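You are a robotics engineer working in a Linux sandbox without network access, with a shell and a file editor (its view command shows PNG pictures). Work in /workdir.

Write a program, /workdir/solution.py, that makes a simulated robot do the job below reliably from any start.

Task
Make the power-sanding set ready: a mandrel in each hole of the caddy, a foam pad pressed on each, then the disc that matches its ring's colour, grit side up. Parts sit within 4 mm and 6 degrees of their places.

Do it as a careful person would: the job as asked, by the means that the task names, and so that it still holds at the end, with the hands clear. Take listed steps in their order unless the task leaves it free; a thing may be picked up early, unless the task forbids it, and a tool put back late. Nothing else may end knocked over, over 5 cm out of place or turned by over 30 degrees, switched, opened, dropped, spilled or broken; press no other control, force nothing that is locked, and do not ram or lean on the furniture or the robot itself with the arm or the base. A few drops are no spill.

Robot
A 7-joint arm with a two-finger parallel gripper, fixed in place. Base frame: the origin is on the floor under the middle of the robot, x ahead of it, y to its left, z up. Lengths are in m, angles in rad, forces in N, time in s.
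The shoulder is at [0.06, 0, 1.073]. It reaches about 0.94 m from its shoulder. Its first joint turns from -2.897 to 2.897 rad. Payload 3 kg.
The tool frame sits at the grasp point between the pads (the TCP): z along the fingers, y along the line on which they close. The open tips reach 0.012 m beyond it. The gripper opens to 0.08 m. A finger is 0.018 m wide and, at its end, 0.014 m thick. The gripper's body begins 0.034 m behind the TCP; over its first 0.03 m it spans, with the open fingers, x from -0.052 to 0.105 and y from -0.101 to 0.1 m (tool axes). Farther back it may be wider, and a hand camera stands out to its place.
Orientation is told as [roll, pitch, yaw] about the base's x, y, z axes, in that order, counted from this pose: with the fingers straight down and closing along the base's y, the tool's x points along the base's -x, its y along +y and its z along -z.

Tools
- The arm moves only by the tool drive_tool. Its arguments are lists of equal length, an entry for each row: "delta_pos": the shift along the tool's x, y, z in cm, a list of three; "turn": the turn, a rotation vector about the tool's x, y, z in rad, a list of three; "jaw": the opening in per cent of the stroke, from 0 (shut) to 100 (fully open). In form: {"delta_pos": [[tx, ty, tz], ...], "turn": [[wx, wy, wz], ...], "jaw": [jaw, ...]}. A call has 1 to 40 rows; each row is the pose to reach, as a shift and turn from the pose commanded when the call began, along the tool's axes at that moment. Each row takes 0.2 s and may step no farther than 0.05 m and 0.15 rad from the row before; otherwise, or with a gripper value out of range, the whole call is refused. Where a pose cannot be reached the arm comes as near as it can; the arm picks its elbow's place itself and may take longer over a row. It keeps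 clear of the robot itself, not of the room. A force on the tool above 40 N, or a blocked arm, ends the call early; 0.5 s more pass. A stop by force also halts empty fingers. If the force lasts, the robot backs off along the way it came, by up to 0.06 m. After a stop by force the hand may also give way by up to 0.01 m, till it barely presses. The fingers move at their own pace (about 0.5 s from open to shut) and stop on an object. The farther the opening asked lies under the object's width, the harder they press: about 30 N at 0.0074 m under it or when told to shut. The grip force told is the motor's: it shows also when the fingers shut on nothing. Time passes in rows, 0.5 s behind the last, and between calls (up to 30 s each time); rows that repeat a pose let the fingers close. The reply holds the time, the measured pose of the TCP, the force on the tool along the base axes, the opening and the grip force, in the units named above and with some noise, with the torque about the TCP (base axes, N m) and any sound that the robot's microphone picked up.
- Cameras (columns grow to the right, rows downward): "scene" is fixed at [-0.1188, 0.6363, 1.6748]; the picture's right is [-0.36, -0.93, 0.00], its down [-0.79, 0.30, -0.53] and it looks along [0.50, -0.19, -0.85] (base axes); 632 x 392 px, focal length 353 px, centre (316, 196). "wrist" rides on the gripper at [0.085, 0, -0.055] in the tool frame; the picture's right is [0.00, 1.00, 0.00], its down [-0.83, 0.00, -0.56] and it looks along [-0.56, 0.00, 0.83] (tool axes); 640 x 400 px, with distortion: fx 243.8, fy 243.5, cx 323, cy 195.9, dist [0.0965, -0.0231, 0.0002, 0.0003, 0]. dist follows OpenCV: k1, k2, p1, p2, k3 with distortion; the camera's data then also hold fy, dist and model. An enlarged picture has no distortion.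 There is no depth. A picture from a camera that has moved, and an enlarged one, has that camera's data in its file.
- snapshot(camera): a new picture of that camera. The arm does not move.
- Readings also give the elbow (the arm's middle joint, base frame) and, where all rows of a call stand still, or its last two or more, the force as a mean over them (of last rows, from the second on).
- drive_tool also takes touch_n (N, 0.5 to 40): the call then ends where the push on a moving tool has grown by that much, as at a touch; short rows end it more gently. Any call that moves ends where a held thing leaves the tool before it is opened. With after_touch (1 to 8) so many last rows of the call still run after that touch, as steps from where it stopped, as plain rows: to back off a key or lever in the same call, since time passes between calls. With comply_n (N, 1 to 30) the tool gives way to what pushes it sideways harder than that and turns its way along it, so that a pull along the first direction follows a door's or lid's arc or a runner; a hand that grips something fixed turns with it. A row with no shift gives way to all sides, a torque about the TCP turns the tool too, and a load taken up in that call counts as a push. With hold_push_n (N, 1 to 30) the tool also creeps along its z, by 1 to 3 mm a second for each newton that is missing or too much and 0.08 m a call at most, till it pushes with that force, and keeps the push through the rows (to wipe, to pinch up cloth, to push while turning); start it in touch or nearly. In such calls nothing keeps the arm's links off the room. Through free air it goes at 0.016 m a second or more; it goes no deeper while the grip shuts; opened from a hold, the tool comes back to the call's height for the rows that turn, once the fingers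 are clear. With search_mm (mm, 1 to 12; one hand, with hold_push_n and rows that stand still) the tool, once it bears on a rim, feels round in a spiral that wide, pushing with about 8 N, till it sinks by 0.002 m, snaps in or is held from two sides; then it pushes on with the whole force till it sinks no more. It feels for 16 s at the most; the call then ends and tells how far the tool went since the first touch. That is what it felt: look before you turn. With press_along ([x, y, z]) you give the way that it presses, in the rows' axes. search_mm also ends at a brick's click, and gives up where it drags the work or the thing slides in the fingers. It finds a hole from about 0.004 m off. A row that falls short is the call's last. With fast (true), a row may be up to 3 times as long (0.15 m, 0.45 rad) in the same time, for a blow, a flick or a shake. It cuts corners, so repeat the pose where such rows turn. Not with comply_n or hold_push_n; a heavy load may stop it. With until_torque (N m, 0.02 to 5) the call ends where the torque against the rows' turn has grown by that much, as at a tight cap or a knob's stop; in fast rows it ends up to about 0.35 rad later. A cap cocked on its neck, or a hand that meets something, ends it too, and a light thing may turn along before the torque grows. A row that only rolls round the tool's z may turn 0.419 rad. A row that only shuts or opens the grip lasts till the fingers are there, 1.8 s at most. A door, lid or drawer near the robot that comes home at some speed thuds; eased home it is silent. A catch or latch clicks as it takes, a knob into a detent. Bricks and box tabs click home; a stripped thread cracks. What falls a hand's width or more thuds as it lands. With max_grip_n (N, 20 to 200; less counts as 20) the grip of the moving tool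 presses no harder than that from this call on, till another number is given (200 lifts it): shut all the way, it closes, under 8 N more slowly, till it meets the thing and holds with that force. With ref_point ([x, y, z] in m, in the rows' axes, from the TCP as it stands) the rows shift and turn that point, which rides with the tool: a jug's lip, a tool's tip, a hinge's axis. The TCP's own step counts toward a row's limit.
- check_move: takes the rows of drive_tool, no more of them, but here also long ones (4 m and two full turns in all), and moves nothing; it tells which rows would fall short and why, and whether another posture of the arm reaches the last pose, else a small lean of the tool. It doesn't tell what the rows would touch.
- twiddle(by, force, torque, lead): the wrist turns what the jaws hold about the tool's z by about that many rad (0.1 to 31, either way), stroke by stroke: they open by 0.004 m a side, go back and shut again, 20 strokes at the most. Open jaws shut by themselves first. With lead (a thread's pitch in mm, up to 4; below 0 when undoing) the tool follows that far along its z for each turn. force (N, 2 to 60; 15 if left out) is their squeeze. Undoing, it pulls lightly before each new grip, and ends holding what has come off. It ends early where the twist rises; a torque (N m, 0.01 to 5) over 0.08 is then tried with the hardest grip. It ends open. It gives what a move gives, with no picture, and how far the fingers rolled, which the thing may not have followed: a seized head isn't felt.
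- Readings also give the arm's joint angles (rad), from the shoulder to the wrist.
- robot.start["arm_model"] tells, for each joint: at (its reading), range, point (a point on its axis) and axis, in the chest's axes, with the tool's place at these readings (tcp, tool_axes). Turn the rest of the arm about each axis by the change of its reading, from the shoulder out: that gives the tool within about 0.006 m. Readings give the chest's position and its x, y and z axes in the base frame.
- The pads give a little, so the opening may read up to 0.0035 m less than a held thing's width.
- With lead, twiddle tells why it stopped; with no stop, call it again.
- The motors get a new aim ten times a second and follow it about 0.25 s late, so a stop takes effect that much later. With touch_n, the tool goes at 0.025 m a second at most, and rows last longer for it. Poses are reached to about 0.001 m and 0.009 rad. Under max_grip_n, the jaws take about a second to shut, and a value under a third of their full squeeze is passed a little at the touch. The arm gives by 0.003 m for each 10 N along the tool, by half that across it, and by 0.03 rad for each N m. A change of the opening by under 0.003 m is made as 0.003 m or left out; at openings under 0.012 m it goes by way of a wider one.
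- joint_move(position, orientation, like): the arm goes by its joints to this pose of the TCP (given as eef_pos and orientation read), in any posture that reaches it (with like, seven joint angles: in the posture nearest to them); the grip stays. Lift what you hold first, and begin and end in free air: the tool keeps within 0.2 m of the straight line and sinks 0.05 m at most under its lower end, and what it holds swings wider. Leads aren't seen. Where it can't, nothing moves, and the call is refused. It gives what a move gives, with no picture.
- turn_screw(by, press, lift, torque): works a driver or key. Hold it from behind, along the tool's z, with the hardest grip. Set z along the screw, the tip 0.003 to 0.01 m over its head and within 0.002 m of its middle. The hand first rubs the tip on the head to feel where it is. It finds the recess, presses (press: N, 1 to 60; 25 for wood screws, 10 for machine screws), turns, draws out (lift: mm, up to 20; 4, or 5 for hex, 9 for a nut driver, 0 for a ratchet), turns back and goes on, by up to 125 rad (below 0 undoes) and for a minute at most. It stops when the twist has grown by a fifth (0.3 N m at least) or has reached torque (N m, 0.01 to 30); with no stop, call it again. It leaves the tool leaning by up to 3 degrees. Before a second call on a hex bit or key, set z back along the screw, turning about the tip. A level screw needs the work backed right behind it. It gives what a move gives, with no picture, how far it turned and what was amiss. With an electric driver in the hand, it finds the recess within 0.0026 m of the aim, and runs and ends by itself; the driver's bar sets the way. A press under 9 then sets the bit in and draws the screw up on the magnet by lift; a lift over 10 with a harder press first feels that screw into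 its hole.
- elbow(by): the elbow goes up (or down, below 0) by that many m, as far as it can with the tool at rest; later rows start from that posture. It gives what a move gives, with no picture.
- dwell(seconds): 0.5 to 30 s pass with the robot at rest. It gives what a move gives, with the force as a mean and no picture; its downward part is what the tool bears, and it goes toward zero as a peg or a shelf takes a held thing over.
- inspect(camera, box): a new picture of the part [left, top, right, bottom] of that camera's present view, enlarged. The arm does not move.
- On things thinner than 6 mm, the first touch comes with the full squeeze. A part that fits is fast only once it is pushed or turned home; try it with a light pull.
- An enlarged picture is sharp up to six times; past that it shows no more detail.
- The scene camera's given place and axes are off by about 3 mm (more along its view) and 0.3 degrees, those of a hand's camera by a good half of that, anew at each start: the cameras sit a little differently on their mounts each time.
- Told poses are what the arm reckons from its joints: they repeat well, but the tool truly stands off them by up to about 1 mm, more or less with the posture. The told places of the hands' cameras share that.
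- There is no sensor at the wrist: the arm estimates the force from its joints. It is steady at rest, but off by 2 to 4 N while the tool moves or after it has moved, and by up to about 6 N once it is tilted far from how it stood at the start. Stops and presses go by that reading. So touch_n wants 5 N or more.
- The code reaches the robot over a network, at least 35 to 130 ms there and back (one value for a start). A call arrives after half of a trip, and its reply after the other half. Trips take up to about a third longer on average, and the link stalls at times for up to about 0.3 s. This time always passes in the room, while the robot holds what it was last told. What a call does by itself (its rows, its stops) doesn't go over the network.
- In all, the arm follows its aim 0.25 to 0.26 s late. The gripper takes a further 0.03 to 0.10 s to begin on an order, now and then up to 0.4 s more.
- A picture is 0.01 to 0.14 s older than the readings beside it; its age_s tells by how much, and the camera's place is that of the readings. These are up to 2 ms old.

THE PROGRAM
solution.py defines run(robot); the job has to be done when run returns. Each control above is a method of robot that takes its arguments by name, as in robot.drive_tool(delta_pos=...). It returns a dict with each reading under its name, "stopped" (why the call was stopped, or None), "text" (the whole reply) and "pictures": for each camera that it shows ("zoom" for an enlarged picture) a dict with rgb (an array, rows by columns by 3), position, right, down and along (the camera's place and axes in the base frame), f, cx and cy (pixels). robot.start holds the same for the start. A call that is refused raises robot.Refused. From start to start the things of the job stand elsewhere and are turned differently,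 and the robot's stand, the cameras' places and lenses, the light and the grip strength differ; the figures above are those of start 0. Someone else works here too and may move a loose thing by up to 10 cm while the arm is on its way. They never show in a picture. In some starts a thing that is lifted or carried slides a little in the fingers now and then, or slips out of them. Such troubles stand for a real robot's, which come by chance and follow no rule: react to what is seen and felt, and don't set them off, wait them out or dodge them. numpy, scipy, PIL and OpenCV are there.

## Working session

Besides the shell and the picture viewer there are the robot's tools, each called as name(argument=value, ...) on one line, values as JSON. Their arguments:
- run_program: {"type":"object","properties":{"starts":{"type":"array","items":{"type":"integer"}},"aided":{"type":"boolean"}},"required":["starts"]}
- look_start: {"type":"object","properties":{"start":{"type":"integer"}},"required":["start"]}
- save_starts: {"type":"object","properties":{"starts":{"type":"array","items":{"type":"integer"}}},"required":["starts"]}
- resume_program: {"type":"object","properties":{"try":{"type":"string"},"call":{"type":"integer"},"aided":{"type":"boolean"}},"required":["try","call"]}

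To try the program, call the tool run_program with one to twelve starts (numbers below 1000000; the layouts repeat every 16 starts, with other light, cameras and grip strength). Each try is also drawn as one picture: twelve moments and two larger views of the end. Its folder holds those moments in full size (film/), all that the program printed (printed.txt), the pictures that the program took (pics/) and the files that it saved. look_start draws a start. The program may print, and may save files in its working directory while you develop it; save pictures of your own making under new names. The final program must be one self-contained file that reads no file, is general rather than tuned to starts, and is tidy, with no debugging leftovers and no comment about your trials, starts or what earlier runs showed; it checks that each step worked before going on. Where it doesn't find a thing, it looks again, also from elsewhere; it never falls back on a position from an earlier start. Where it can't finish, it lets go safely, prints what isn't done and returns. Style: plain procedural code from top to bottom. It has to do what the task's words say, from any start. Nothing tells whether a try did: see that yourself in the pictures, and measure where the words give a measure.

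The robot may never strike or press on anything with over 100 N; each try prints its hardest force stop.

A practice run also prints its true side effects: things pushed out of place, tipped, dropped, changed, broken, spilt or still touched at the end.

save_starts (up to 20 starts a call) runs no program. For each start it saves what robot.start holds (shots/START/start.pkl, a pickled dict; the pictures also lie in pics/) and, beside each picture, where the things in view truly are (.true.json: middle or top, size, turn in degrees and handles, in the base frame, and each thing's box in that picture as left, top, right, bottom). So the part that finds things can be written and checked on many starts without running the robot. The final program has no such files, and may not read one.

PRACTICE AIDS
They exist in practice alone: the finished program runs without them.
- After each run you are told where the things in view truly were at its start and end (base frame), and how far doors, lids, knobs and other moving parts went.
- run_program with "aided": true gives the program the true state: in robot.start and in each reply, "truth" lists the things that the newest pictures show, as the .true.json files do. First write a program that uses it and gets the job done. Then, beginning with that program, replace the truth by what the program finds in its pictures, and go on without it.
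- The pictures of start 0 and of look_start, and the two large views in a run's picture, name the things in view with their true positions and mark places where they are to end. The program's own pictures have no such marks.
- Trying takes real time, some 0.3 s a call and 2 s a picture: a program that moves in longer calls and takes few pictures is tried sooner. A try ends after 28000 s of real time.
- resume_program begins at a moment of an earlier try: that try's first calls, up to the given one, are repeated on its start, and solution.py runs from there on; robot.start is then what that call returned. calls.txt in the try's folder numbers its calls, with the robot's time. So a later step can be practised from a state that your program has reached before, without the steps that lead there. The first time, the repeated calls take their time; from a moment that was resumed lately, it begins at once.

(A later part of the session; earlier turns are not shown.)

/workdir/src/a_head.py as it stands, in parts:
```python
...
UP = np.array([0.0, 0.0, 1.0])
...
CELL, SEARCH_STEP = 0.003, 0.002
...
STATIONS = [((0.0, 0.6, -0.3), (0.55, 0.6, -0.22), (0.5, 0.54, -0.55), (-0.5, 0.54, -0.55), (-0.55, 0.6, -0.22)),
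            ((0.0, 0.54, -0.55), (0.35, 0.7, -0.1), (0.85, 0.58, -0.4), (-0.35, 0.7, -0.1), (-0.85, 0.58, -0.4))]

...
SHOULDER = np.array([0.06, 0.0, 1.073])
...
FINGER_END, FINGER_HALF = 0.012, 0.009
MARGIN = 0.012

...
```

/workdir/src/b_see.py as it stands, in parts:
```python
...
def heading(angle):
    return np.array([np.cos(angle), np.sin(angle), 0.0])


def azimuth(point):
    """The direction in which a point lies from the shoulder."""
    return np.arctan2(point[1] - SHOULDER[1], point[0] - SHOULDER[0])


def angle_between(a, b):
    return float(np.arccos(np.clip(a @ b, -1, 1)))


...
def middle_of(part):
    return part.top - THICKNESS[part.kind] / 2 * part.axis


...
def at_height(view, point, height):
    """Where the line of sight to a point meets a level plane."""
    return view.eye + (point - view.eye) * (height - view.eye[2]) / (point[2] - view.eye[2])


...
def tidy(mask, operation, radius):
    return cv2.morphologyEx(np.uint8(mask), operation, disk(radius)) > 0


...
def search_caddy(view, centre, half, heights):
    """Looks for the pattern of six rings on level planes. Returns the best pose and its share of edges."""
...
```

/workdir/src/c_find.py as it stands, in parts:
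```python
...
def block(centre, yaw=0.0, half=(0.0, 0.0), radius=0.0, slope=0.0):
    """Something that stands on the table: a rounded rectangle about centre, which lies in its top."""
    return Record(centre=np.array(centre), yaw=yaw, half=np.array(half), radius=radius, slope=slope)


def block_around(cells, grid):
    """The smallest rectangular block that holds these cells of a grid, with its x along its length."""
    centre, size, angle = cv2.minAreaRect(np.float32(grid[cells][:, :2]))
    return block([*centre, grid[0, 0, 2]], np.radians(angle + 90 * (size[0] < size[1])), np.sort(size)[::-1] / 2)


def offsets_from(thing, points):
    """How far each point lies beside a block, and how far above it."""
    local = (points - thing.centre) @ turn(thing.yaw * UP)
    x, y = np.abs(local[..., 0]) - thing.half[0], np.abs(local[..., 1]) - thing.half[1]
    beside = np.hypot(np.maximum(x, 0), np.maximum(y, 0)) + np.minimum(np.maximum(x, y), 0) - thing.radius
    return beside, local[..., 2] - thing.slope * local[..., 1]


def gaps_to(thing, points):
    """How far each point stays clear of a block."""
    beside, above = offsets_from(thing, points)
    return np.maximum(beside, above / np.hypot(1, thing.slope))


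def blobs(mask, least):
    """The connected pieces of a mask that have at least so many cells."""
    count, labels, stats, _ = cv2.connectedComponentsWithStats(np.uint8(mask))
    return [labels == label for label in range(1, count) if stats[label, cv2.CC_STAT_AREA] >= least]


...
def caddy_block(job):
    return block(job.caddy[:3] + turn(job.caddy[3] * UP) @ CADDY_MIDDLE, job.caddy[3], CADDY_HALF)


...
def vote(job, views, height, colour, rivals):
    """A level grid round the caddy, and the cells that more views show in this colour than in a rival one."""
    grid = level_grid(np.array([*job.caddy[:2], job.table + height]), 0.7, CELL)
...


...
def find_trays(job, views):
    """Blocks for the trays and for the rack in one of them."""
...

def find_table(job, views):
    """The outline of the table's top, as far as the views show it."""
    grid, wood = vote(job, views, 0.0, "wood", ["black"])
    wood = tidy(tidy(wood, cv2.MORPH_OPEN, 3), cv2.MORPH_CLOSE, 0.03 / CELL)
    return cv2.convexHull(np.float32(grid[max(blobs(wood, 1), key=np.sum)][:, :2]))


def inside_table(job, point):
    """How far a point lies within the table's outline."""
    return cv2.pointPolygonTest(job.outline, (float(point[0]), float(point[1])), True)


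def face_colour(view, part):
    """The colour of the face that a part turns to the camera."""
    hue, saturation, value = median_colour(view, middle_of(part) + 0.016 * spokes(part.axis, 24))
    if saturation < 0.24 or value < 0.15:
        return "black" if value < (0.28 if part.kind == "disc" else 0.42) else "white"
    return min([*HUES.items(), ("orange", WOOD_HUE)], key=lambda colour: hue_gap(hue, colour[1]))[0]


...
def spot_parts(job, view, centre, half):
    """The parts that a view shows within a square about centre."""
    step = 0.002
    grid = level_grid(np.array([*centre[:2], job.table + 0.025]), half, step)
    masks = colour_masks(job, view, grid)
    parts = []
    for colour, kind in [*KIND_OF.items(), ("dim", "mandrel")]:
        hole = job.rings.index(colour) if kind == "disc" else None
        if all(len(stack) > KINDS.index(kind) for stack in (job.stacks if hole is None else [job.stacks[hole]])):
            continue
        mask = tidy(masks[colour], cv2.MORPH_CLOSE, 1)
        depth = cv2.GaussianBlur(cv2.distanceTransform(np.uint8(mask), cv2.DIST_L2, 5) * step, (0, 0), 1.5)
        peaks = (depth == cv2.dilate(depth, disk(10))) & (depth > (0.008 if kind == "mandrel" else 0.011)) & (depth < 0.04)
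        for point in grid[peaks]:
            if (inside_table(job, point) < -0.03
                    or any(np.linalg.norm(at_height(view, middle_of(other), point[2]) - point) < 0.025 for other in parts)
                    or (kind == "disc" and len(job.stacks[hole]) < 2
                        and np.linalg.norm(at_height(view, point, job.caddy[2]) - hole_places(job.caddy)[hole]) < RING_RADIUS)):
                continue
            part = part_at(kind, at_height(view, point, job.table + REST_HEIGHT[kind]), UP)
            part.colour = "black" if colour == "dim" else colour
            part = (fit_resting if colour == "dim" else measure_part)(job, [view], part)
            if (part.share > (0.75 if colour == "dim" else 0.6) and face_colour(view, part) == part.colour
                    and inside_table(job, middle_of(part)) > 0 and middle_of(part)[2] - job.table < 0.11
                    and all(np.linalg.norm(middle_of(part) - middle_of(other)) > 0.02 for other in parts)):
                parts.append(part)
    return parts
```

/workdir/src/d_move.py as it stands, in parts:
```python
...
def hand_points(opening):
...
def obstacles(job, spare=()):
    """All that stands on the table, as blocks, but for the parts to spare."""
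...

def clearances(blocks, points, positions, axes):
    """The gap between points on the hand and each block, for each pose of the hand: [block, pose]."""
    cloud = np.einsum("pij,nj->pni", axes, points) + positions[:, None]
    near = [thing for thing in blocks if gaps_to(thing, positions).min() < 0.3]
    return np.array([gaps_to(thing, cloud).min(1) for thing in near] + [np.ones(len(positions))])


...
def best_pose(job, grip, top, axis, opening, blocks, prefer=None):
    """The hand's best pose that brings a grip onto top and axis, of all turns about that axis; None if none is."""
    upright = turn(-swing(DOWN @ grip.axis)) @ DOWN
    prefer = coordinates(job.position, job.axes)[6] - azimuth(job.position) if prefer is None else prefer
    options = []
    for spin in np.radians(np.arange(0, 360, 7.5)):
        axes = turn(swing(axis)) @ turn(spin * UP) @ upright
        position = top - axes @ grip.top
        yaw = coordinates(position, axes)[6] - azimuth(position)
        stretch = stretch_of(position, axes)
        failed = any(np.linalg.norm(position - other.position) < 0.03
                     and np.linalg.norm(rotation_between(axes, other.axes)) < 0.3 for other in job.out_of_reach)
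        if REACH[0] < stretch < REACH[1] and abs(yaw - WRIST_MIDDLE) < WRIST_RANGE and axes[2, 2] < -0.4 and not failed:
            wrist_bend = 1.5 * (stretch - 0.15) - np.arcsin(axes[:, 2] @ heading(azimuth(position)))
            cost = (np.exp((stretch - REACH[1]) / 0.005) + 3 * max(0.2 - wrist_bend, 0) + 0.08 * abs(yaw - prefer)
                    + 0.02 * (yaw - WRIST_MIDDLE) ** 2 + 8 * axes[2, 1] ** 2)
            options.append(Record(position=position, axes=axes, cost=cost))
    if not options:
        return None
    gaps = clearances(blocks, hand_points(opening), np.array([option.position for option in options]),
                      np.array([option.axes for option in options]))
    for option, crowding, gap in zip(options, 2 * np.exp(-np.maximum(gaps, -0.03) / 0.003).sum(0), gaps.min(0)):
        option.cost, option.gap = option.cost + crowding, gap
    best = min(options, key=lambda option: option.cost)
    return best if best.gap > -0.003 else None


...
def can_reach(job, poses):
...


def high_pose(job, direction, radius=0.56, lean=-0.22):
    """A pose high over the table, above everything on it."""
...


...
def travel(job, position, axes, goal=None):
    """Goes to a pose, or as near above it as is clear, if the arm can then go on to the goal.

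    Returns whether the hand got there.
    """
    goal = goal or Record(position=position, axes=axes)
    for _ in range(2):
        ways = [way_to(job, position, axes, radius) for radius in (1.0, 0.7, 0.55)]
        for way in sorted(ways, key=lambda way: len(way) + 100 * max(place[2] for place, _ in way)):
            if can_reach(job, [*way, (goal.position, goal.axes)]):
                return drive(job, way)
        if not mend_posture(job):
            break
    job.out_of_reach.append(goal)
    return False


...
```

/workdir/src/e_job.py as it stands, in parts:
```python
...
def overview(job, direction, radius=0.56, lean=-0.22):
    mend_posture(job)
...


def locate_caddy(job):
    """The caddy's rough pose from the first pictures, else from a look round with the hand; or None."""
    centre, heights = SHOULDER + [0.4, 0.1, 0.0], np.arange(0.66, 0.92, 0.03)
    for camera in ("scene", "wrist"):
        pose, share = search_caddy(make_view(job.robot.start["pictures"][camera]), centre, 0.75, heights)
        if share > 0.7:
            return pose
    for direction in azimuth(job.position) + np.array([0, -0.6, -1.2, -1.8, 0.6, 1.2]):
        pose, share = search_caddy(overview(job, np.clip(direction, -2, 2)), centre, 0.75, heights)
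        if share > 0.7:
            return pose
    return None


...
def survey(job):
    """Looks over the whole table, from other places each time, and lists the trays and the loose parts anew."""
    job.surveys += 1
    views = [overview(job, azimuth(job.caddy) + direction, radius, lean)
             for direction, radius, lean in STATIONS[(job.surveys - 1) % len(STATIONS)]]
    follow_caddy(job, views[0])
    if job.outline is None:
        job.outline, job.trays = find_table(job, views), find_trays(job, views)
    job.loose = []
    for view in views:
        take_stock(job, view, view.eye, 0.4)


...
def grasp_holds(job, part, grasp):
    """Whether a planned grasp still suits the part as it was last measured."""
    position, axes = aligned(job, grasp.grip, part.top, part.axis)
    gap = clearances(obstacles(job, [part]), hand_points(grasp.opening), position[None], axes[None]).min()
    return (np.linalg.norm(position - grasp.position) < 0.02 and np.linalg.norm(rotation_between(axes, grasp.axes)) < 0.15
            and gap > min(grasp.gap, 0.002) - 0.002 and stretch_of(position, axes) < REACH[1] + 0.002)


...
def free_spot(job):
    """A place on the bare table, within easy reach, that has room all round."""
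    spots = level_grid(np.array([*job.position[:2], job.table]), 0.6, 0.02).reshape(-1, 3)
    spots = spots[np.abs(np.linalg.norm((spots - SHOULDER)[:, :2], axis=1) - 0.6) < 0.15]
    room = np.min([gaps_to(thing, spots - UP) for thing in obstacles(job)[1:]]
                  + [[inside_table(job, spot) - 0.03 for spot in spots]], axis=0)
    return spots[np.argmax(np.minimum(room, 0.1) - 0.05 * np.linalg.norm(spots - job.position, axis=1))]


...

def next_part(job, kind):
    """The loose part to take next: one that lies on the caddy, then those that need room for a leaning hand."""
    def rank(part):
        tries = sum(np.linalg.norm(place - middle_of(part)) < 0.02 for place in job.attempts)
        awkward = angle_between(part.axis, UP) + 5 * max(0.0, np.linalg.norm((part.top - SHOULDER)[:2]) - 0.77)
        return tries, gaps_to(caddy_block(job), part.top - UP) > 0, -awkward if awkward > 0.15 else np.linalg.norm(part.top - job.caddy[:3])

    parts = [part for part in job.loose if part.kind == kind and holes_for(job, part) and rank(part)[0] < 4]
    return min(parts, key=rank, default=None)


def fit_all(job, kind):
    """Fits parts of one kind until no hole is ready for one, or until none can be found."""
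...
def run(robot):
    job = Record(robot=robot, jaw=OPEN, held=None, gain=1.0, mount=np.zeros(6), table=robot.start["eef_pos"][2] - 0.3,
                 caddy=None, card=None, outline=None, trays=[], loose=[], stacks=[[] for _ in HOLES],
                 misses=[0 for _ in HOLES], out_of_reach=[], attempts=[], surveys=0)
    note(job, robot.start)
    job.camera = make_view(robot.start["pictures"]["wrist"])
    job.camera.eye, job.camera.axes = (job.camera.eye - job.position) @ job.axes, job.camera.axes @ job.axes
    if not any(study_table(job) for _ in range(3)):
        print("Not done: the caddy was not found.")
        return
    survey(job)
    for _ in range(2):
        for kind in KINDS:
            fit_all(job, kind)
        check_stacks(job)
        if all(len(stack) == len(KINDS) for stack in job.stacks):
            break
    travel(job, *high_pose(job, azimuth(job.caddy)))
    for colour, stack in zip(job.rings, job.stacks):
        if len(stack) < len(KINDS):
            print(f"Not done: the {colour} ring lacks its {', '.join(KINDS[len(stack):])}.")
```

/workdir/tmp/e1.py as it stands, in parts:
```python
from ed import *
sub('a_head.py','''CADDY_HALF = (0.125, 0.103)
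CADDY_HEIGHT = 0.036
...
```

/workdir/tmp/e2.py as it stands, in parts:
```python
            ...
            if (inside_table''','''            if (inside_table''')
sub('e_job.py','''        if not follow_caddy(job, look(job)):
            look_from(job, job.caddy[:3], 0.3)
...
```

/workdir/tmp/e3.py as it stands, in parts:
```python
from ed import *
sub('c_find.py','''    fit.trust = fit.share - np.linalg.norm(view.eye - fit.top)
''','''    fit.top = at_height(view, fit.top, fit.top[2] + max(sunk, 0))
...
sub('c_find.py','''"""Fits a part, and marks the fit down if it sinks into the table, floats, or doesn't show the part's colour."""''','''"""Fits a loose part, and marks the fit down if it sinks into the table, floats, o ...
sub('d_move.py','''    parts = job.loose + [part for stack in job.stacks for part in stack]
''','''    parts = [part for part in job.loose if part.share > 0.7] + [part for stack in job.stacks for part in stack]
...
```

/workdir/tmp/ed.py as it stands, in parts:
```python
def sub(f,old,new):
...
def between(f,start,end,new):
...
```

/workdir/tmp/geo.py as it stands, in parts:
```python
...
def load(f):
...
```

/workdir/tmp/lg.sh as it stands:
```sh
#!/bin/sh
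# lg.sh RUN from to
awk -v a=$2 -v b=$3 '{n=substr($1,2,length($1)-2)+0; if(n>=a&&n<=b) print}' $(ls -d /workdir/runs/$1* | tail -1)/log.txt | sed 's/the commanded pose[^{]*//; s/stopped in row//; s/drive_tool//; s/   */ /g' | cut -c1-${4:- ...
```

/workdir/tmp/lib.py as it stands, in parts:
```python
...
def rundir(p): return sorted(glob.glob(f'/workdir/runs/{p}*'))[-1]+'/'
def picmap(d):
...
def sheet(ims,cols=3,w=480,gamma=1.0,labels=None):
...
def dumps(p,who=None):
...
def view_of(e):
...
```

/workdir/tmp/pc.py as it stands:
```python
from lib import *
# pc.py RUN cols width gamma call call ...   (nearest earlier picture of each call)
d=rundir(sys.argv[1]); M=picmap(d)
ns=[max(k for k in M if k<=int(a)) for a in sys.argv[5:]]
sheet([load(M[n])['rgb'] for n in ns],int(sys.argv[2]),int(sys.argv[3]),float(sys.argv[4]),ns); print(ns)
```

View /workdir/tmp/a.png

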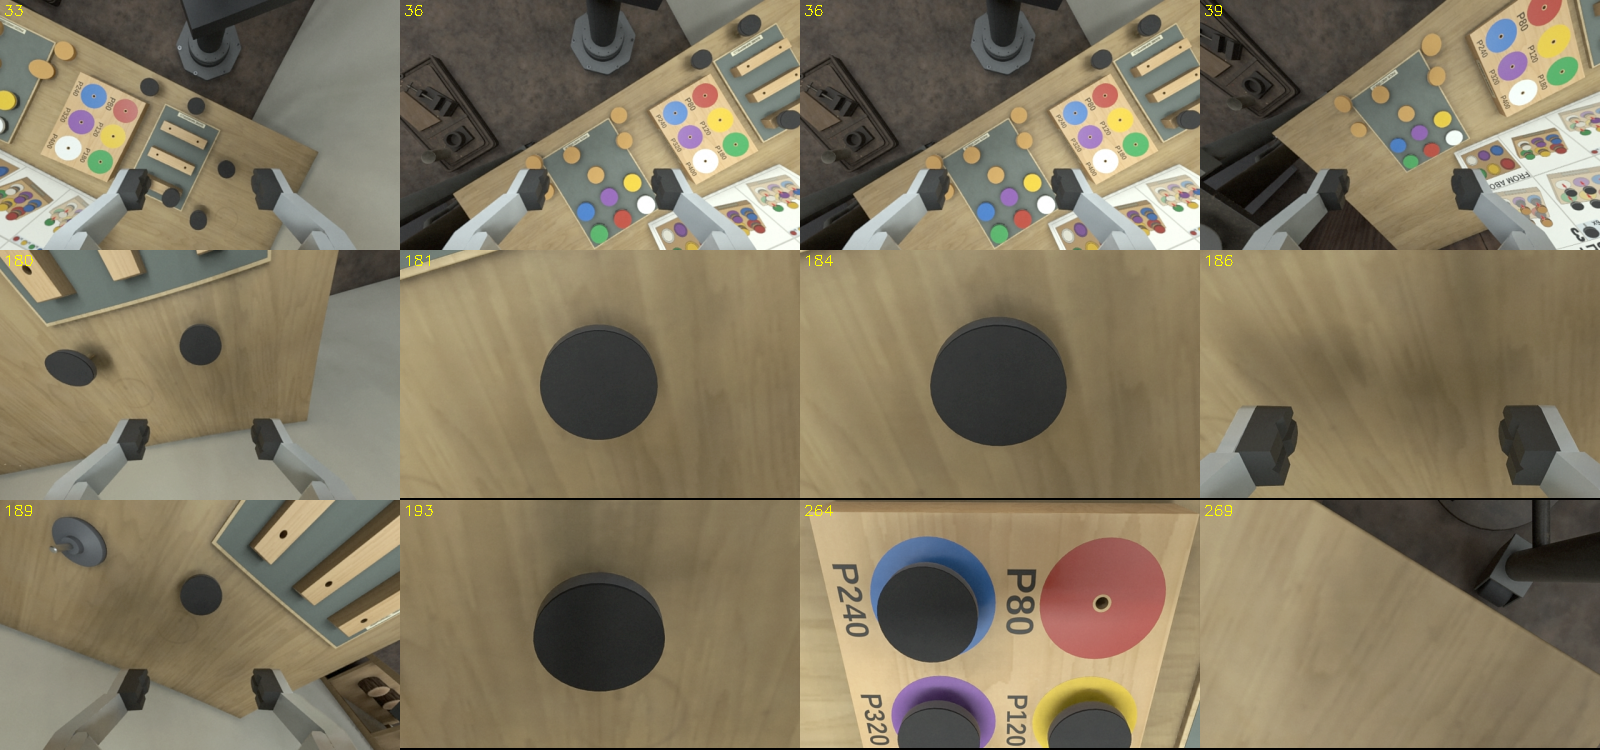

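```bash
cd /workdir/tmp; ./lg.sh 035_start217 86 97; ./lg.sh 035_start217 470 494;  python3 pc.py 035_start217 4 400 .8 27 30 33 92 96 487 488 492; python3 - <<'EOF'
from lib import *
E=list(dumps('035_start217'))
seen=set()
for e in E:
    for p in e['job'].loose:
        if p.colour=='white' and p.top[1]>.6 and not seen: print(e['call'],e['who'],p); seen.add(1)
print(E[-1]['job'].outline[:,0].round(2).tolist())
EOF
```

```text
[88] measure_held True MULTI share 0.88 top [-1.9, 0.6, -0.2] axis [-30.7, 0.9] w 35.6 f 16 ERR [-0.1, -0.9, -0.2] truetilt 67
[92] follow_caddy False share 0.00 moved 259.0
[93] measure_seat hole 0 [0.3, 0.2, -0.2]
[94] measure_held True share 0.90 top [-2.0, 0.3, -0.2] axis [-30.5, 1.1] w 35.6 f 16 ERR [0.5, -1.0, -0.8] truetilt 0
[96] measure_held True share 0.90 top [-2.0, 0.3, -0.2] axis [-30.4, 1.0] w 35.6 f 16 ERR [1.1, -0.3, -0.7] truetilt 1
[472] stay ['hold_push_n', 'press_along'] F [-3.7, -2.3, 15.0] z 0.8231
[475] press True
[476] is_seated True hole 3 share 0.92 off [1.9, -0.7, 0.3] tilt 1.1 ERR [0.9, -0.6, -0.5] truetilt 0
[478] STOP 16: the force on the tool passed its limit at 40 N (the readings are from after the stop); the {} [0.0684, 0.7734, 0.8808] 0.068
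[478] travel FAILED to [30.8, 812.8, 878.6] at [68.4, 773.4, 880.8] q [1.2, 0.9, 0.6, 1.3, -0.8, 0.9, -1.8]
[480] STOP 3: the force on the tool passed its limit at 40 N (the readings are from after the stop); the c {} [0.0687, 0.7749, 0.8797] 0.068
[480] travel FAILED to [77.8, 820.2, 882.8] at [68.7, 774.9, 879.7] q [1.2, 0.9, 0.6, 1.3, -0.8, 0.9, -1.8]
[482] STOP 2: the force on the tool passed its limit at 40 N (the readings are from after the stop); the c {} [0.0702, 0.7761, 0.8794] 0.068
[482] travel FAILED to [2.5, 798.0, 861.1] at [70.2, 776.1, 879.4] q [1.2, 0.9, 0.6, 1.3, -0.8, 0.9, -1.7]
[484] STOP 2: the force on the tool passed its limit at 51 N (the readings are from after the stop); the c {} [0.0748, 0.7801, 0.8829] 0.068
[484] travel FAILED to [35.0, 817.1, 928.2] at [74.8, 780.1, 882.9] q [1.2, 0.9, 0.6, 1.3, -0.8, 0.9, -1.8]
[488] remeasure False white 1 views share 0.53 at [59.7, 843.5, 769.0] tilt 31.0 
[493] remeasure True green 1 views share 1.00 at [848.6, 225.3, 762.1] tilt 0.1 ERR [-0.4, -0.7, -0.4] truetilt 0
[493] plan_grasp disc green at [848.6, 225.3, 762.1] tilt 0.1 -> lean -18 yaw 164 gap 9.8 stretch 0.689 cost 0.95
[27, 30, 33, 92, 96, 487, 488, 492]
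75 fit_one namespace(kind='disc', top=array([0.06, 0.84, 0.77]), axis=array([-0.37,  0.36,  0.86]), share=np.float64(0.8741623407736296), colour='white', trust=np.float64(0.5387283854874606))
[[1.2000000476837158, 0.4699999988079071], [0.6299999952316284, 1.0700000524520874], [0.6200000047683716, 1.0700000524520874], [0.6200000047683716, 1.0700000524520874], [0.5199999809265137, 1.100000023841858], [0.2800000011920929, 1.100000023841858], [0.2199999988079071, 1.0499999523162842], [0.1599999964237213, 0.9900000095367432], [0.15000000596046448, 0.9800000190734863], [0.05999999865889549, 0.8799999952316284], [-0.10000000149011612, 0.7099999785423279], [-0.10000000149011612, 0.7099999785423279], [0.18000000715255737, 0.41999998688697815], [0.1899999976158142, 0.41999998688697815], [0.5199999809265137, 0.09000000357627869], [0.8299999833106995, -0.2199999988079071], [0.8299999833106995, -0.2199999988079071], [0.8399999737739563, -0.2199999988079071], [1.190000057220459, 0.12999999523162842], [1.2000000476837158, 0.12999999523162842]]
```

View /workdir/tmp/a.png

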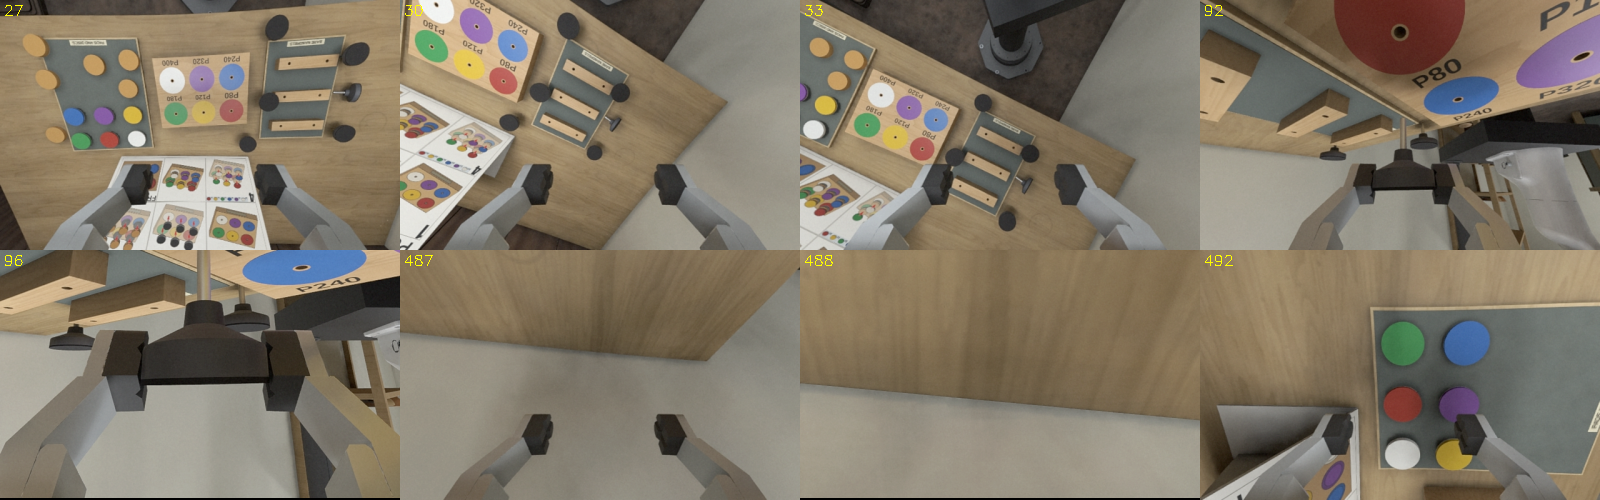

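```bash
cd /workdir/tmp; cat > t16.py <<'EOF'
from lib import *
for dd in [d for p in sys.argv[1:] for d in sorted(glob.glob('/workdir/runs/'+p+'*'))]:
    E=pickle.load(open(dd+'/dump.pkl','rb')); job=Record(**E[-1]['job'])
    P=cv2.approxPolyDP(job.outline,0.012,True)[:,0]; out=[]
    for a,b in zip(P,np.roll(P,-1,0)):
        L=np.linalg.norm(b-a); n=np.array([(b-a)[1],-(b-a)[0]])/L; d=n@(a-SHOULDER[:2])
        if L<.1: continue
        gaps=[(d-((hand_points(e['reading']['gripper_width'])@e['job']['axes'].T+e['job']['position'])[:,:2]-SHOULDER[:2]).dot(n).max(),e['who']) for e in E[::2]]
        g=min(gaps)
        out.append('%4.0f L%.2f d%.2f'%(np.degrees(np.arctan2(n[1],n[0])),L,d)+(' gap %.2f %s'%g if d>0 and g[0]<.15 and d>.5 else ''))
    print(dd[-8:],' |'.join(out))
EOF
python3 t16.py 035 030 026_start1; python3 pc.py 035_start217 2 640 .8 75 76;python3 pc.py 035_start217 2 640 .8 75 76
```

```text
start208   -0 L0.33 d1.12 |  35 L0.11 d1.25 |  51 L0.91 d1.18 |  90 L0.12 d1.24 | 126 L0.14 d0.86 gap 0.14 overview | 134 L0.20 d0.75 gap 0.06 overview | 141 L0.26 d0.66 gap 0.02 overview |-135 L1.31 d-0.45 | -46 L0.52 d0.59 gap 0.03 overview
start209   -0 L0.34 d1.08 |  43 L0.85 d1.06 |  90 L0.37 d1.03 | 135 L0.53 d0.63 gap 0.11 fit_one |-135 L1.33 d-0.29 | -46 L0.52 d0.70 gap 0.15 fit_one
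start210   -0 L0.40 d1.15 |  45 L0.86 d1.15 |  75 L0.12 d1.18 |  90 L0.14 d1.11 | 134 L0.34 d0.59 gap -0.03 overview | 141 L0.26 d0.51 gap -0.05 overview |-135 L1.30 d-0.39 | -46 L0.47 d0.74 gap -0.03 fit_one
start211   -0 L0.41 d1.05 |  47 L0.59 d1.17 |  58 L0.35 d1.19 |  90 L0.14 d1.20 | 131 L0.30 d0.78 | 139 L0.21 d0.69 gap 0.13 fit_one |-135 L1.24 d-0.39 | -46 L0.50 d0.59 gap 0.13 reach_for
start212   -0 L0.28 d1.11 |  34 L0.82 d1.10 |  90 L0.45 d1.00 gap 0.14 fit_one | 129 L0.19 d0.64 gap 0.15 fit_one | 137 L0.27 d0.55 gap 0.15 measure_held |-135 L1.31 d-0.39 | -47 L0.43 d0.73 gap 0.11 reach_for
start213   -0 L0.33 d1.04 gap 0.14 reach_for |  31 L0.31 d1.08 |  45 L0.49 d1.07 |  90 L0.39 d0.97 | 124 L0.25 d0.73 gap 0.10 fit_one | 136 L0.25 d0.62 gap 0.10 fit_one |-136 L0.74 d-0.28 |-134 L0.59 d-0.27 | -46 L0.46 d0.70 gap 0.02 measure_held
start214   -0 L0.47 d0.95 |  47 L0.61 d1.10 |  78 L0.44 d1.12 | 128 L0.24 d0.85 gap 0.14 fit_one | 140 L0.27 d0.72 gap 0.12 fit_one |-135 L1.30 d-0.34 | -47 L0.44 d0.54
start215   -0 L0.35 d1.04 |  44 L0.85 d1.06 |  90 L0.36 d1.06 | 136 L0.52 d0.67 gap 0.13 reach_for |-135 L1.33 d-0.29 | -46 L0.51 d0.64 gap -0.09 fit_one
start216   -0 L0.17 d1.19 |  17 L0.21 d1.21 |  42 L0.77 d1.12 |  90 L0.31 d0.99 | 121 L0.21 d0.69 gap 0.14 fit_one | 136 L0.37 d0.52 gap 0.11 fit_one |-135 L1.33 d-0.34 | -46 L0.53 d0.79 gap 0.14 measure_held
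start217   -0 L0.34 d1.14 |  44 L0.83 d1.15 |  90 L0.24 d1.10 | 135 L0.55 d0.62 gap -0.01 reach_for |-135 L1.32 d-0.39 | -46 L0.50 d0.69 gap 0.13 reach_for
start218   -0 L0.34 d0.99 |  47 L0.71 d1.06 |  65 L0.17 d1.12 |  90 L0.27 d1.09 | 136 L0.51 d0.72 gap 0.15 fit_one |-135 L1.33 d-0.29 | -45 L0.41 d0.60 gap 0.11 fit_one | -28 L0.15 d0.78
start219   -0 L0.33 d1.00 |  50 L0.90 d1.05 |  90 L0.23 d1.11 | 128 L0.11 d0.82 | 137 L0.45 d0.71 gap 0.13 fit_one |-135 L1.32 d-0.29 | -46 L0.39 d0.60 | -33 L0.18 d0.73
start120   -0 L0.19 d1.19 |  16 L0.16 d1.21 |  42 L0.81 d1.11 |  90 L0.32 d0.99 | 124 L0.19 d0.66 gap 0.14 fit_one | 136 L0.37 d0.52 gap 0.10 fit_one |-135 L1.32 d-0.34 | -46 L0.53 d0.79 gap 0.13 reach_for
_start13   -0 L0.40 d1.09 |  51 L0.88 d1.13 |  90 L0.15 d1.16 | 129 L0.21 d0.77 gap 0.07 overview | 140 L0.27 d0.62 gap -0.01 overview |-179 L0.15 d0.10 |-135 L1.20 d-0.39 | -47 L0.49 d0.63 gap 0.03 fit_one
start207   82 L0.13 d0.70 |  91 L0.50 d0.57 gap 0.13 fit_one |-180 L1.21 d-0.37 |-173 L0.14 d-0.29 | -90 L0.51 d0.77 | -82 L0.12 d0.89 | -42 L0.11 d1.27 |  -3 L0.98 d1.13 |  28 L0.17 d1.18
0_start8   -0 L0.19 d1.19 |  18 L0.20 d1.21 |  37 L0.15 d1.16 |  44 L0.61 d1.13 |  90 L0.32 d0.99 | 123 L0.19 d0.67 gap 0.13 reach_for | 136 L0.37 d0.52 gap 0.11 fit_one |-135 L1.33 d-0.34 | -46 L0.53 d0.79 gap 0.10 reach_for
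start102   -0 L0.48 d0.95 |  46 L0.63 d1.12 |  76 L0.31 d1.16 |  90 L0.15 d1.15 | 134 L0.27 d0.80 gap 0.14 fit_one | 141 L0.23 d0.72 gap 0.13 fit_one |-135 L1.30 d-0.34 | -47 L0.45 d0.53 gap 0.12 reach_for
start109   -0 L0.40 d1.09 |  50 L0.95 d1.12 |  90 L0.14 d1.16 | 130 L0.21 d0.75 gap 0.06 overview | 139 L0.27 d0.63 gap -0.00 overview | 171 L0.12 d0.25 |-135 L1.24 d-0.39 | -47 L0.49 d0.63 gap 0.05 overview
start110   -8 L0.25 d1.23 |   0 L0.87 d1.19 |  28 L0.17 d1.27 |  85 L0.34 d0.75 |  98 L0.22 d0.59 gap 0.12 fit_one | 161 L0.12 d-0.22 |-180 L1.16 d-0.42 | -90 L0.49 d0.67 gap 0.13 fit_one | -80 L0.21 d0.82
start111   82 L0.20 d0.71 gap 0.07 overview |  93 L0.48 d0.55 gap -0.00 overview |-180 L1.31 d-0.37 | -90 L0.67 d0.77 gap 0.09 overview |  -2 L1.03 d1.14 |  13 L0.19 d1.19
start113   -0 L0.34 d1.08 |  43 L0.84 d1.07 |  90 L0.36 d1.03 | 135 L0.53 d0.62 gap 0.03 overview |-135 L1.32 d-0.29 | -46 L0.52 d0.69 gap 0.04 overview
start120   -0 L0.19 d1.19 |  17 L0.16 d1.21 |  42 L0.81 d1.11 |  90 L0.32 d0.99 | 123 L0.19 d0.67 gap 0.06 overview | 136 L0.38 d0.52 gap 0.02 overview |-135 L1.32 d-0.34 | -46 L0.53 d0.79 gap 0.08 overview
[75, 75]
[75, 75]
```

View /workdir/tmp/a.png

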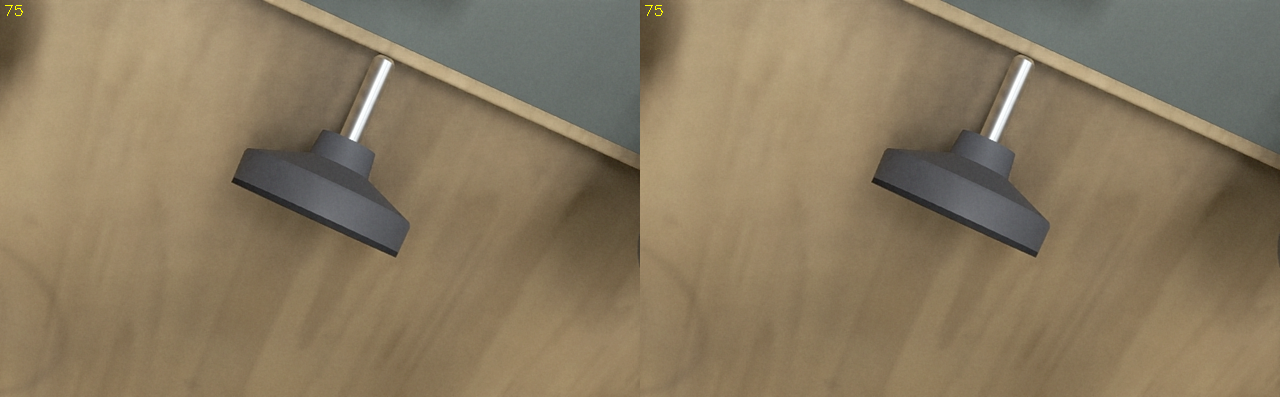

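```bash
cd /workdir/tmp; cat > e4.py <<'EOF'
from ed import *
between('c_find.py','def find_table','def face_colour','''def find_table(job, views):
    """The table's top, as far as the views show it."""
    grid, wood = vote(job, views, 0.0, "wood", ["black"])
    wood = tidy(tidy(wood, cv2.MORPH_OPEN, 3), cv2.MORPH_CLOSE, 0.03 / CELL)
    return block_around(max(blobs(wood, 1), key=np.sum), grid)


def walls_at(tabletop):
    """Tall blocks at the table's two ends, where a wall or a machine may stand."""
    beyond = (tabletop.half[0] + 1) * heading(tabletop.yaw)
    return [block(tabletop.centre + side * beyond + 2 * UP, tabletop.yaw, [1 + WALL_MARGIN, 2]) for side in (-1, 1)]


def inside_table(job, points):
    """How far points lie within the table's edges."""
    return -offsets_from(job.tabletop, points)[0]


''')
sub('a_head.py','MARGIN = 0.012','MARGIN, WALL_MARGIN = 0.012, 0.04')
sub('c_find.py','''                    and inside_table(job, middle_of(part)) > 0 and middle_of(part)[2] - job.table < 0.11
''','''                    and inside_table(job, at_height(view, middle_of(part), job.table)) > 0.01
                    and middle_of(part)[2] - job.table < 0.11
''')
sub('d_move.py','''    gaps = clearances(blocks, hand_points(opening), np.array([option.position for option in options]),
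                      np.array([option.axes for option in options]))
''','''    gaps = clearances(blocks + job.walls, opening, [(option.position, option.axes) for option in options])
''')
between('d_move.py','def clearances','    near = [','''def clearances(blocks, opening, poses):
    """The gap between the hand and each block, for each pose of the hand: [block, pose]."""
    positions, axes = map(np.array, zip(*poses))
    cloud = np.einsum("pij,nj->pni", axes, hand_points(opening)) + positions[:, None]
''')
sub('e_job.py','clearances(obstacles(job, [part]), hand_points(grasp.opening), position[None], axes[None]).min()','clearances(obstacles(job, [part]), grasp.opening, [(position, axes)]).min()')
sub('d_move.py','''            if can_reach(job, [*way, (goal.position, goal.axes)]):
''','''            if clearances(job.walls, job.jaw, way).min() > -WALL_MARGIN / 2 and can_reach(job, [*way, (goal.position, goal.axes)]):
''')
sub('e_job.py','''    if job.outline is None:
        job.outline, job.trays = find_table(job, views), find_trays(job, views)
''','''    if job.tabletop is None:
        job.tabletop, job.trays = find_table(job, views), find_trays(job, views)
        job.walls = walls_at(job.tabletop)
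''')
sub('e_job.py','outline=None, trays=[]','tabletop=None, walls=[], trays=[]')
sub('e_job.py','''                  + [[inside_table(job, spot) - 0.03 for spot in spots]], axis=0)''','''                  + [inside_table(job, spots) - 0.05], axis=0)''')
sub('e_job.py','''    for direction in azimuth(job.position) + np.array([0, -0.6, -1.2, -1.8, 0.6, 1.2]):
        pose, share = search_caddy(overview(job, np.clip(direction, -2, 2)), centre, 0.75, heights)
''','''    for direction in np.linspace(azimuth(job.position), -0.6, 5):
        pose, share = search_caddy(overview(job, direction, 0.42, 0.0), centre, 0.75, heights)
''')
sub('a_head.py','(0.85, 0.58, -0.4), (-0.35, 0.7, -0.1), (-0.85, 0.58, -0.4)','(0.7, 0.55, -0.3), (-0.35, 0.7, -0.1), (-0.7, 0.55, -0.3)')
between('e_job.py','def next_part','    parts = [part for part in job.loose if part.kind == kind','''def next_part(job, kind):
    """The loose part to take next: one that lies on the caddy, then those that need room for a leaning hand.

    Doubtful finds, and parts that were tried before, come last.
    """
    def rank(part):
        tries = sum(np.linalg.norm(place - middle_of(part)) < 0.02 for place in job.attempts)
        awkward = angle_between(part.axis, UP) + 5 * max(0.0, np.linalg.norm((part.top - SHOULDER)[:2]) - 0.77)
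        return (tries, gaps_to(caddy_block(job), part.top - UP) > 0, part.share < 0.75,
                -awkward if awkward > 0.15 else np.linalg.norm(part.top - job.caddy[:3]))

''')
EOF
python3 e4.py; cat > t17.py <<'EOF'
from lib import *
for dd in [d for p in sys.argv[1:] for d in sorted(glob.glob('/workdir/runs/'+p+'*'))]:
    E=[e for e in dumps(os.path.basename(dd)) if e['dir']==dd+'/']
    k=[i for i,e in enumerate(E) if e['who']=='fit_one'][0]; job=E[k]['job']
    if job.rings.index('red')>2: job.caddy[3]+=np.pi
    T=find_table(job,[view_of(e) for e in E[k-5:k]]); W=walls_at(T)
    poses=[(e['job'].position,e['job'].axes) for e in E]
    g=np.array([clearances([w],.068,poses)[0] for w in W])+WALL_MARGIN
    st=[high_pose(job,azimuth(job.caddy)+d,r,l) for S in STATIONS for d,r,l in S]
    print(dd[-8:],'yaw %.1f size %s'%(np.degrees(T.yaw),np.int32(T.half*2e3)),'d',np.array([gaps_to(w,SHOULDER)+WALL_MARGIN for w in W]),'stations %.2f'%(clearances(W,.068,st).min()+WALL_MARGIN),'gap',g.min(1),[E[i]['who'] for i in g.argmin(1)], 'parts %.2f'%min(gaps_to(w,np.array(t['centre']))+WALL_MARGIN for w in W for e in E[:k] for t in e['truth']))
EOF
python3 t17.py 035 030 026_start1
```

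```text
start208 yaw 135.0 size [1347  778] d [0.61 0.74] stations 0.15 gap [0.04 0.06] ['overview', 'overview'] parts 0.24
start209 yaw 134.8 size [1344  790] d [0.71 0.64] stations 0.14 gap [0.15 0.11] ['fit_one', 'fit_one'] parts 0.24
start210 yaw 135.0 size [1342  767] d [0.76 0.58] stations 0.08 gap [-0.03 -0.03] ['fit_one', 'overview'] parts 0.23
start211 yaw 135.4 size [1343  786] d [0.61 0.73] stations 0.13 gap [0.13 0.15] ['reach_for', 'fit_one'] parts 0.23
start212 yaw 135.1 size [1338  780] d [0.76 0.58] stations 0.14 gap [0.13 0.15] ['measure_held', 'reach_for'] parts 0.24
start213 yaw 134.1 size [1341  788] d [0.7  0.64] stations 0.13 gap [0.01 0.11] ['reach_for', 'fit_one'] parts 0.24
start214 yaw 135.0 size [1342  776] d [0.56 0.78] stations 0.15 gap [0.18 0.13] ['reach_for', 'fit_one'] parts 0.24
start215 yaw 134.8 size [1347  775] d [0.66 0.69] stations 0.15 gap [-0.09  0.13] ['fit_one', 'reach_for'] parts 0.24
start216 yaw 135.0 size [1342  795] d [0.81 0.53] stations 0.14 gap [0.14 0.11] ['reach_for', 'fit_one'] parts 0.24
start217 yaw 134.7 size [1342  769] d [0.71 0.63] stations 0.13 gap [0.13 0.01] ['reach_for', 'reach_for'] parts 0.26
start218 yaw 135.2 size [1342  787] d [0.61 0.74] stations 0.15 gap [0.12 0.15] ['reach_for', 'fit_one'] parts 0.23
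start219 yaw 135.1 size [1340  791] d [0.61 0.74] stations 0.14 gap [0.18 0.14] ['reach_for', 'fit_one'] parts 0.24
start120 yaw 135.0 size [1340  795] d [0.81 0.53] stations 0.14 gap [0.1  0.03] ['overview', 'overview'] parts 0.24
_start13 yaw 135.0 size [1344  776] d [0.66 0.68] stations 0.12 gap [0.04 0.02] ['fit_one', 'overview'] parts 0.23
start207 yaw 90.0 size [1352  774] d [0.77 0.59] stations 0.12 gap [0.18 0.14] ['fit_one', 'fit_one'] parts 0.23
0_start8 yaw 135.0 size [1344  793] d [0.81 0.53] stations 0.14 gap [0.1  0.11] ['reach_for', 'fit_one'] parts 0.24
start102 yaw 135.0 size [1347  784] d [0.56 0.79] stations 0.15 gap [0.07 0.06] ['overview', 'overview'] parts 0.24
start109 yaw 135.3 size [1343  769] d [0.67 0.68] stations 0.12 gap [0.07 0.02] ['overview', 'overview'] parts 0.23
start110 yaw 90.2 size [1365  763] d [0.67 0.69] stations 0.15 gap [0.13 0.16] ['fit_one', 'fit_one'] parts 0.25
start111 yaw 90.0 size [1361  782] d [0.77 0.6 ] stations 0.13 gap [0.09 0.02] ['overview', 'overview'] parts 0.24
start113 yaw 135.0 size [1340  787] d [0.71 0.63] stations 0.14 gap [0.05 0.03] ['overview', 'overview'] parts 0.23
start120 yaw 135.0 size [1342  793] d [0.81 0.53] stations 0.14 gap [0.1  0.03] ['overview', 'overview'] parts 0.24
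```

```bash
cd /workdir/tmp; sed -i 's/MARGIN, WALL_MARGIN = 0.012, 0.04/MARGIN, WALL_MARGIN = 0.012, 0.05/' ../src/a_head.py; grep -n "white" ../runs/034_start5/log.txt | cut -c1-150 | head -12; grep "white" ../runs/035_start215/log.txt | cut -c1-150 | head -3;  grep -l "truetilt 1[5-8][0-9]" ../runs/*/log.txt
```

```text
210:[528] remeasure   True white 1 views share 0.89 at [535.2, 207.2, 748.5] tilt 11.2 ERR [0.5, -0.1, -2.0] truetilt 169
211:[528] plan_grasp disc white at [535.2, 207.2, 748.5] tilt 11.2 -> lean 26 yaw 104 gap 6.0 stretch 0.455 cost 1.77
212:[531] remeasure   True white 2 views share 0.88 at [534.9, 207.1, 747.7] tilt 10.9 ERR [0.2, -0.3, -2.8] truetilt 169
213:[533] remeasure   True white 3 views share 0.88 at [535.1, 206.9, 748.0] tilt 11.3 ERR [0.4, -0.5, -2.5] truetilt 169
[553] remeasure   True white 1 views share 0.92 at [626.4, 306.9, 762.0] tilt 0.1 
[553] plan_grasp disc white at [626.4, 306.9, 762.0] tilt 0.1 -> lean 0 yaw 114 gap 5.6 stretch 0.565 cost 0.39
[556] remeasure   True white 2 views share 0.92 at [626.5, 306.7, 762.3] tilt 0.1 
../runs/013_start0/log.txt
../runs/034_start5/log.txt
```

```bash
cd /workdir/tmp; python3 - <<'EOF'
from lib import *
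d=rundir('034_start5'); M=picmap(d); d2=rundir('035_start215'); M2=picmap(d2)
g=lambda M,n: load(M[max(k for k in M if k<=n)])['rgb']
sheet([g(M,527),g(M,528),g(M,535),g(M,541),g(M2,552),g(M2,553),g(M2,560),g(M2,564)],4,400,1)
EOF
```

```text
(no output)
```

View /workdir/tmp/a.png

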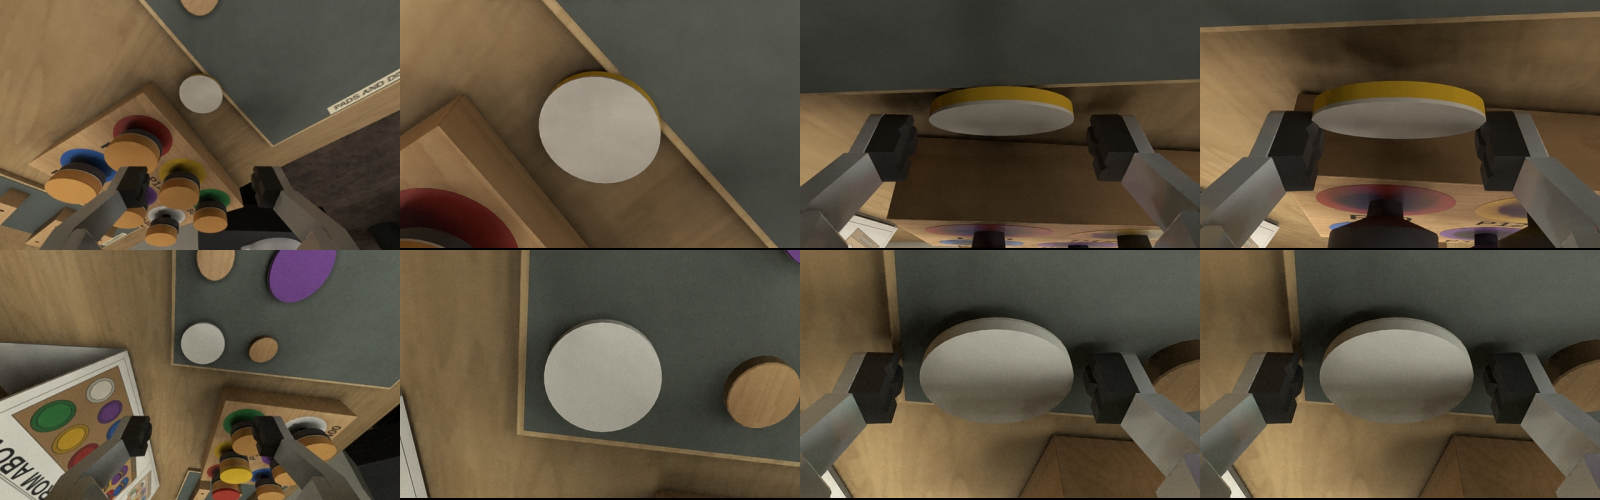

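```bash
cd /workdir/tmp; cat base.py; ls *.py | tr '\n' ' '; grep -n "plan_grasp\|press" ../runs/035_start215/log.txt | cut -c1-130 | sed -n '6,12p;24,30p'
```

```text
import numpy as np, cv2, pickle
from scipy.spatial.transform import Rotation as Rot
R0=np.diag([-1.,1.,-1.])
def rot_of(o): return Rot.from_euler('xyz',o).as_matrix()@R0
def down(yaw): return rot_of([0,0,yaw])
class Arm:
    def __init__(s,robot):
        s.r=robot; s.last=robot.start; s.jaw=100
        s.sync()
    def sync(s):
        s.p=np.array(s.last['eef_pos'],float); s.R=rot_of(s.last['orientation'])
    def go(s,p,R=None,jaw=None,step=0.045,astep=0.14,hold=0,**kw):
        p=np.array(p,float); R=s.R if R is None else R
        if jaw is not None: s.jaw=jaw
        while True:
            d=s.R.T@(p-s.p); w=Rot.from_matrix(s.R.T@R).as_rotvec()
            n=max(1,int(np.ceil(max(np.linalg.norm(d)/step,np.linalg.norm(w)/astep))))
            m=min(n,40-hold)
            f=[(i+1)/n for i in range(m)]+[m/n]*hold
            s.last=s.r.drive_tool(delta_pos=[list(map(float,d*100*a)) for a in f],turn=[list(map(float,w*a)) for a in f],jaw=[float(s.jaw)]*len(f),**kw)
            if s.last['stopped']:
                s.sync(); return s.last
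            s.p=s.p+s.R@d*f[-1]; s.R=s.R@Rot.from_rotvec(w*f[-1]).as_matrix()
            if m==n: return s.last
def zoom_at(robot,cam,P,size,pic):
    d=np.array(P)-pic['position']; z=d@pic['along']
    x=d@pic['right']/z; y=d@pic['down']/z
    if 'dist' in pic:
        r2=x*x+y*y; k=1+pic['dist'][0]*r2+pic['dist'][1]*r2*r2; x*=k;y*=k
    u=pic['cx']+pic['f']*x; v=pic['cy']+pic['f']*y
    w=size*pic['f']/z/2; h=w*0.62
    H,W=pic['rgb'].shape[:2]
    return robot.inspect(camera=cam,box=[max(0,int(u-w)),max(0,int(v-h)),min(W,int(u+w)),min(H,int(v+h))])
def show(tag,r):
    print(tag,r['eef_pos'],r['orientation'][:2],'F',r.get('mean force',r['force']),'w',r['gripper_width'],r['gripper_force'],(r['stopped'] or '')[:60],[ (k,r[k]) for k in r if 'sound' in k or 'hear' in k or 'went' in k])
def near(r,p,d=0.04):
    for t in r['truth']:
        if np.linalg.norm(np.array(t['centre'])[:2]-np.array(p)[:2])<d: print('    ',t['name'],t['centre'],t['tilt'],t['foot_top_z'])
def look(robot,P,size=0.14):
    r=robot.snapshot(camera='wrist'); near(r,P)
    zoom_at(robot,'wrist',P,size,r['pictures']['wrist'])
def tz(robot,P):
    r=robot.snapshot(camera='wrist')
    return sorted([(t['name'][:1],t['centre'],t['tilt']) for t in r['truth'] if np.linalg.norm(np.array(t['centre'])[:2]-np.array(P)[:2])<0.03])
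def free(a,p,jaw):
    a.go(a.p+[0,0,0.03],hold=2); a.sync(); a.go(p,jaw=jaw,hold=4); a.sync(); a.go(p,hold=2); a.sync()
def pull(a,robot,P,zg,jaw=44,tag='',back=0.0075):
    free(a,[P[0],P[1],zg+0.03],85); a.go([P[0],P[1],zg],step=0.02,hold=2); z=a.last['eef_pos'][2]
    a.go(a.p,jaw=jaw,hold=4); f=a.last.get('mean force')
    a.go(a.p+[0,0,0.008],step=0.004,hold=2)
    print(tag,'pull z',z,f,tz(robot,P))
    a.go(a.p-[0,0,back],step=0.004,hold=3); print('    back',a.last.get('mean force')); a.go(a.p,jaw=85,hold=4)
def push(a,robot,P,ztop,N):
    free(a,[P[0],P[1],ztop+0.04],0); a.go([P[0],P[1],ztop+0.015],step=0.01,hold=2); f0=np.array(a.last['mean force'])
    a.go(a.p,hold=14,hold_push_n=N); a.sync(); z=a.p[2]
    a.go(a.p,hold=2); print('push',N,np.round(a.last['mean force']-f0,1),z,[(k,a.last[k]) for k in a.last if 'hear' in k],tz(robot,P))
acc.py base.py bias.py bond.py col.py drop.py e1.py e2.py e3.py e4.py ed.py geo.py lib.py mo.py mont.py pc.py prof.py t1.py t10.py t11.py t12.py t13.py t14.py t15.py t16.py t17.py t2.py t3.py t4.py t5.py t6.py t7.py t8.py t9.py 62:[181] plan_grasp mandrel black at [149.6, 690.1, 785.8] tilt 0.5 -> lean 0 yaw 37 gap 32.6 stretch 0.612 cost 0.10
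75:[213] plan_grasp mandrel black at [20.6, 566.5, 785.8] tilt 0.1 -> lean 0 yaw 41 gap 32.6 stretch 0.487 cost 0.10
88:[245] plan_grasp pad orange at [632.0, -21.7, 751.9] tilt 1.3 -> lean 0 yaw 137 gap 1.6 stretch 0.494 cost 1.44
101:[275] stay   ['hold_push_n', 'press_along'] F [-3.5, -3.6, 15.2] z 0.8228
102:[278] press   True
105:[283] plan_grasp pad orange at [519.0, 199.4, 760.1] tilt 0.3 -> lean 10 yaw 74 gap 1.8 stretch 0.419 cost 1.46
118:[313] stay   ['hold_push_n', 'press_along'] F [-4.9, -1.9, 14.9] z 0.8231
185:[467] stay   ['hold_push_n', 'press_along'] F [-2.3, -1.6, 15.2] z 0.8230
186:[470] press   True
189:[475] plan_grasp disc yellow at [572.4, 253.2, 762.3] tilt 1.0 -> lean 0 yaw 146 gap 5.4 stretch 0.492 cost 0.53
201:[505] stay   ['hold_push_n', 'press_along'] F [-3.7, -0.7, 14.9] z 0.8280
202:[508] press   True
205:[513] plan_grasp disc red at [684.2, 248.9, 761.8] tilt 1.2 -> lean 0 yaw 151 gap 5.0 stretch 0.590 cost 0.58
217:[545] stay   ['hold_push_n', 'press_along'] F [-3.5, -2.5, 16.6] z 0.8280
```

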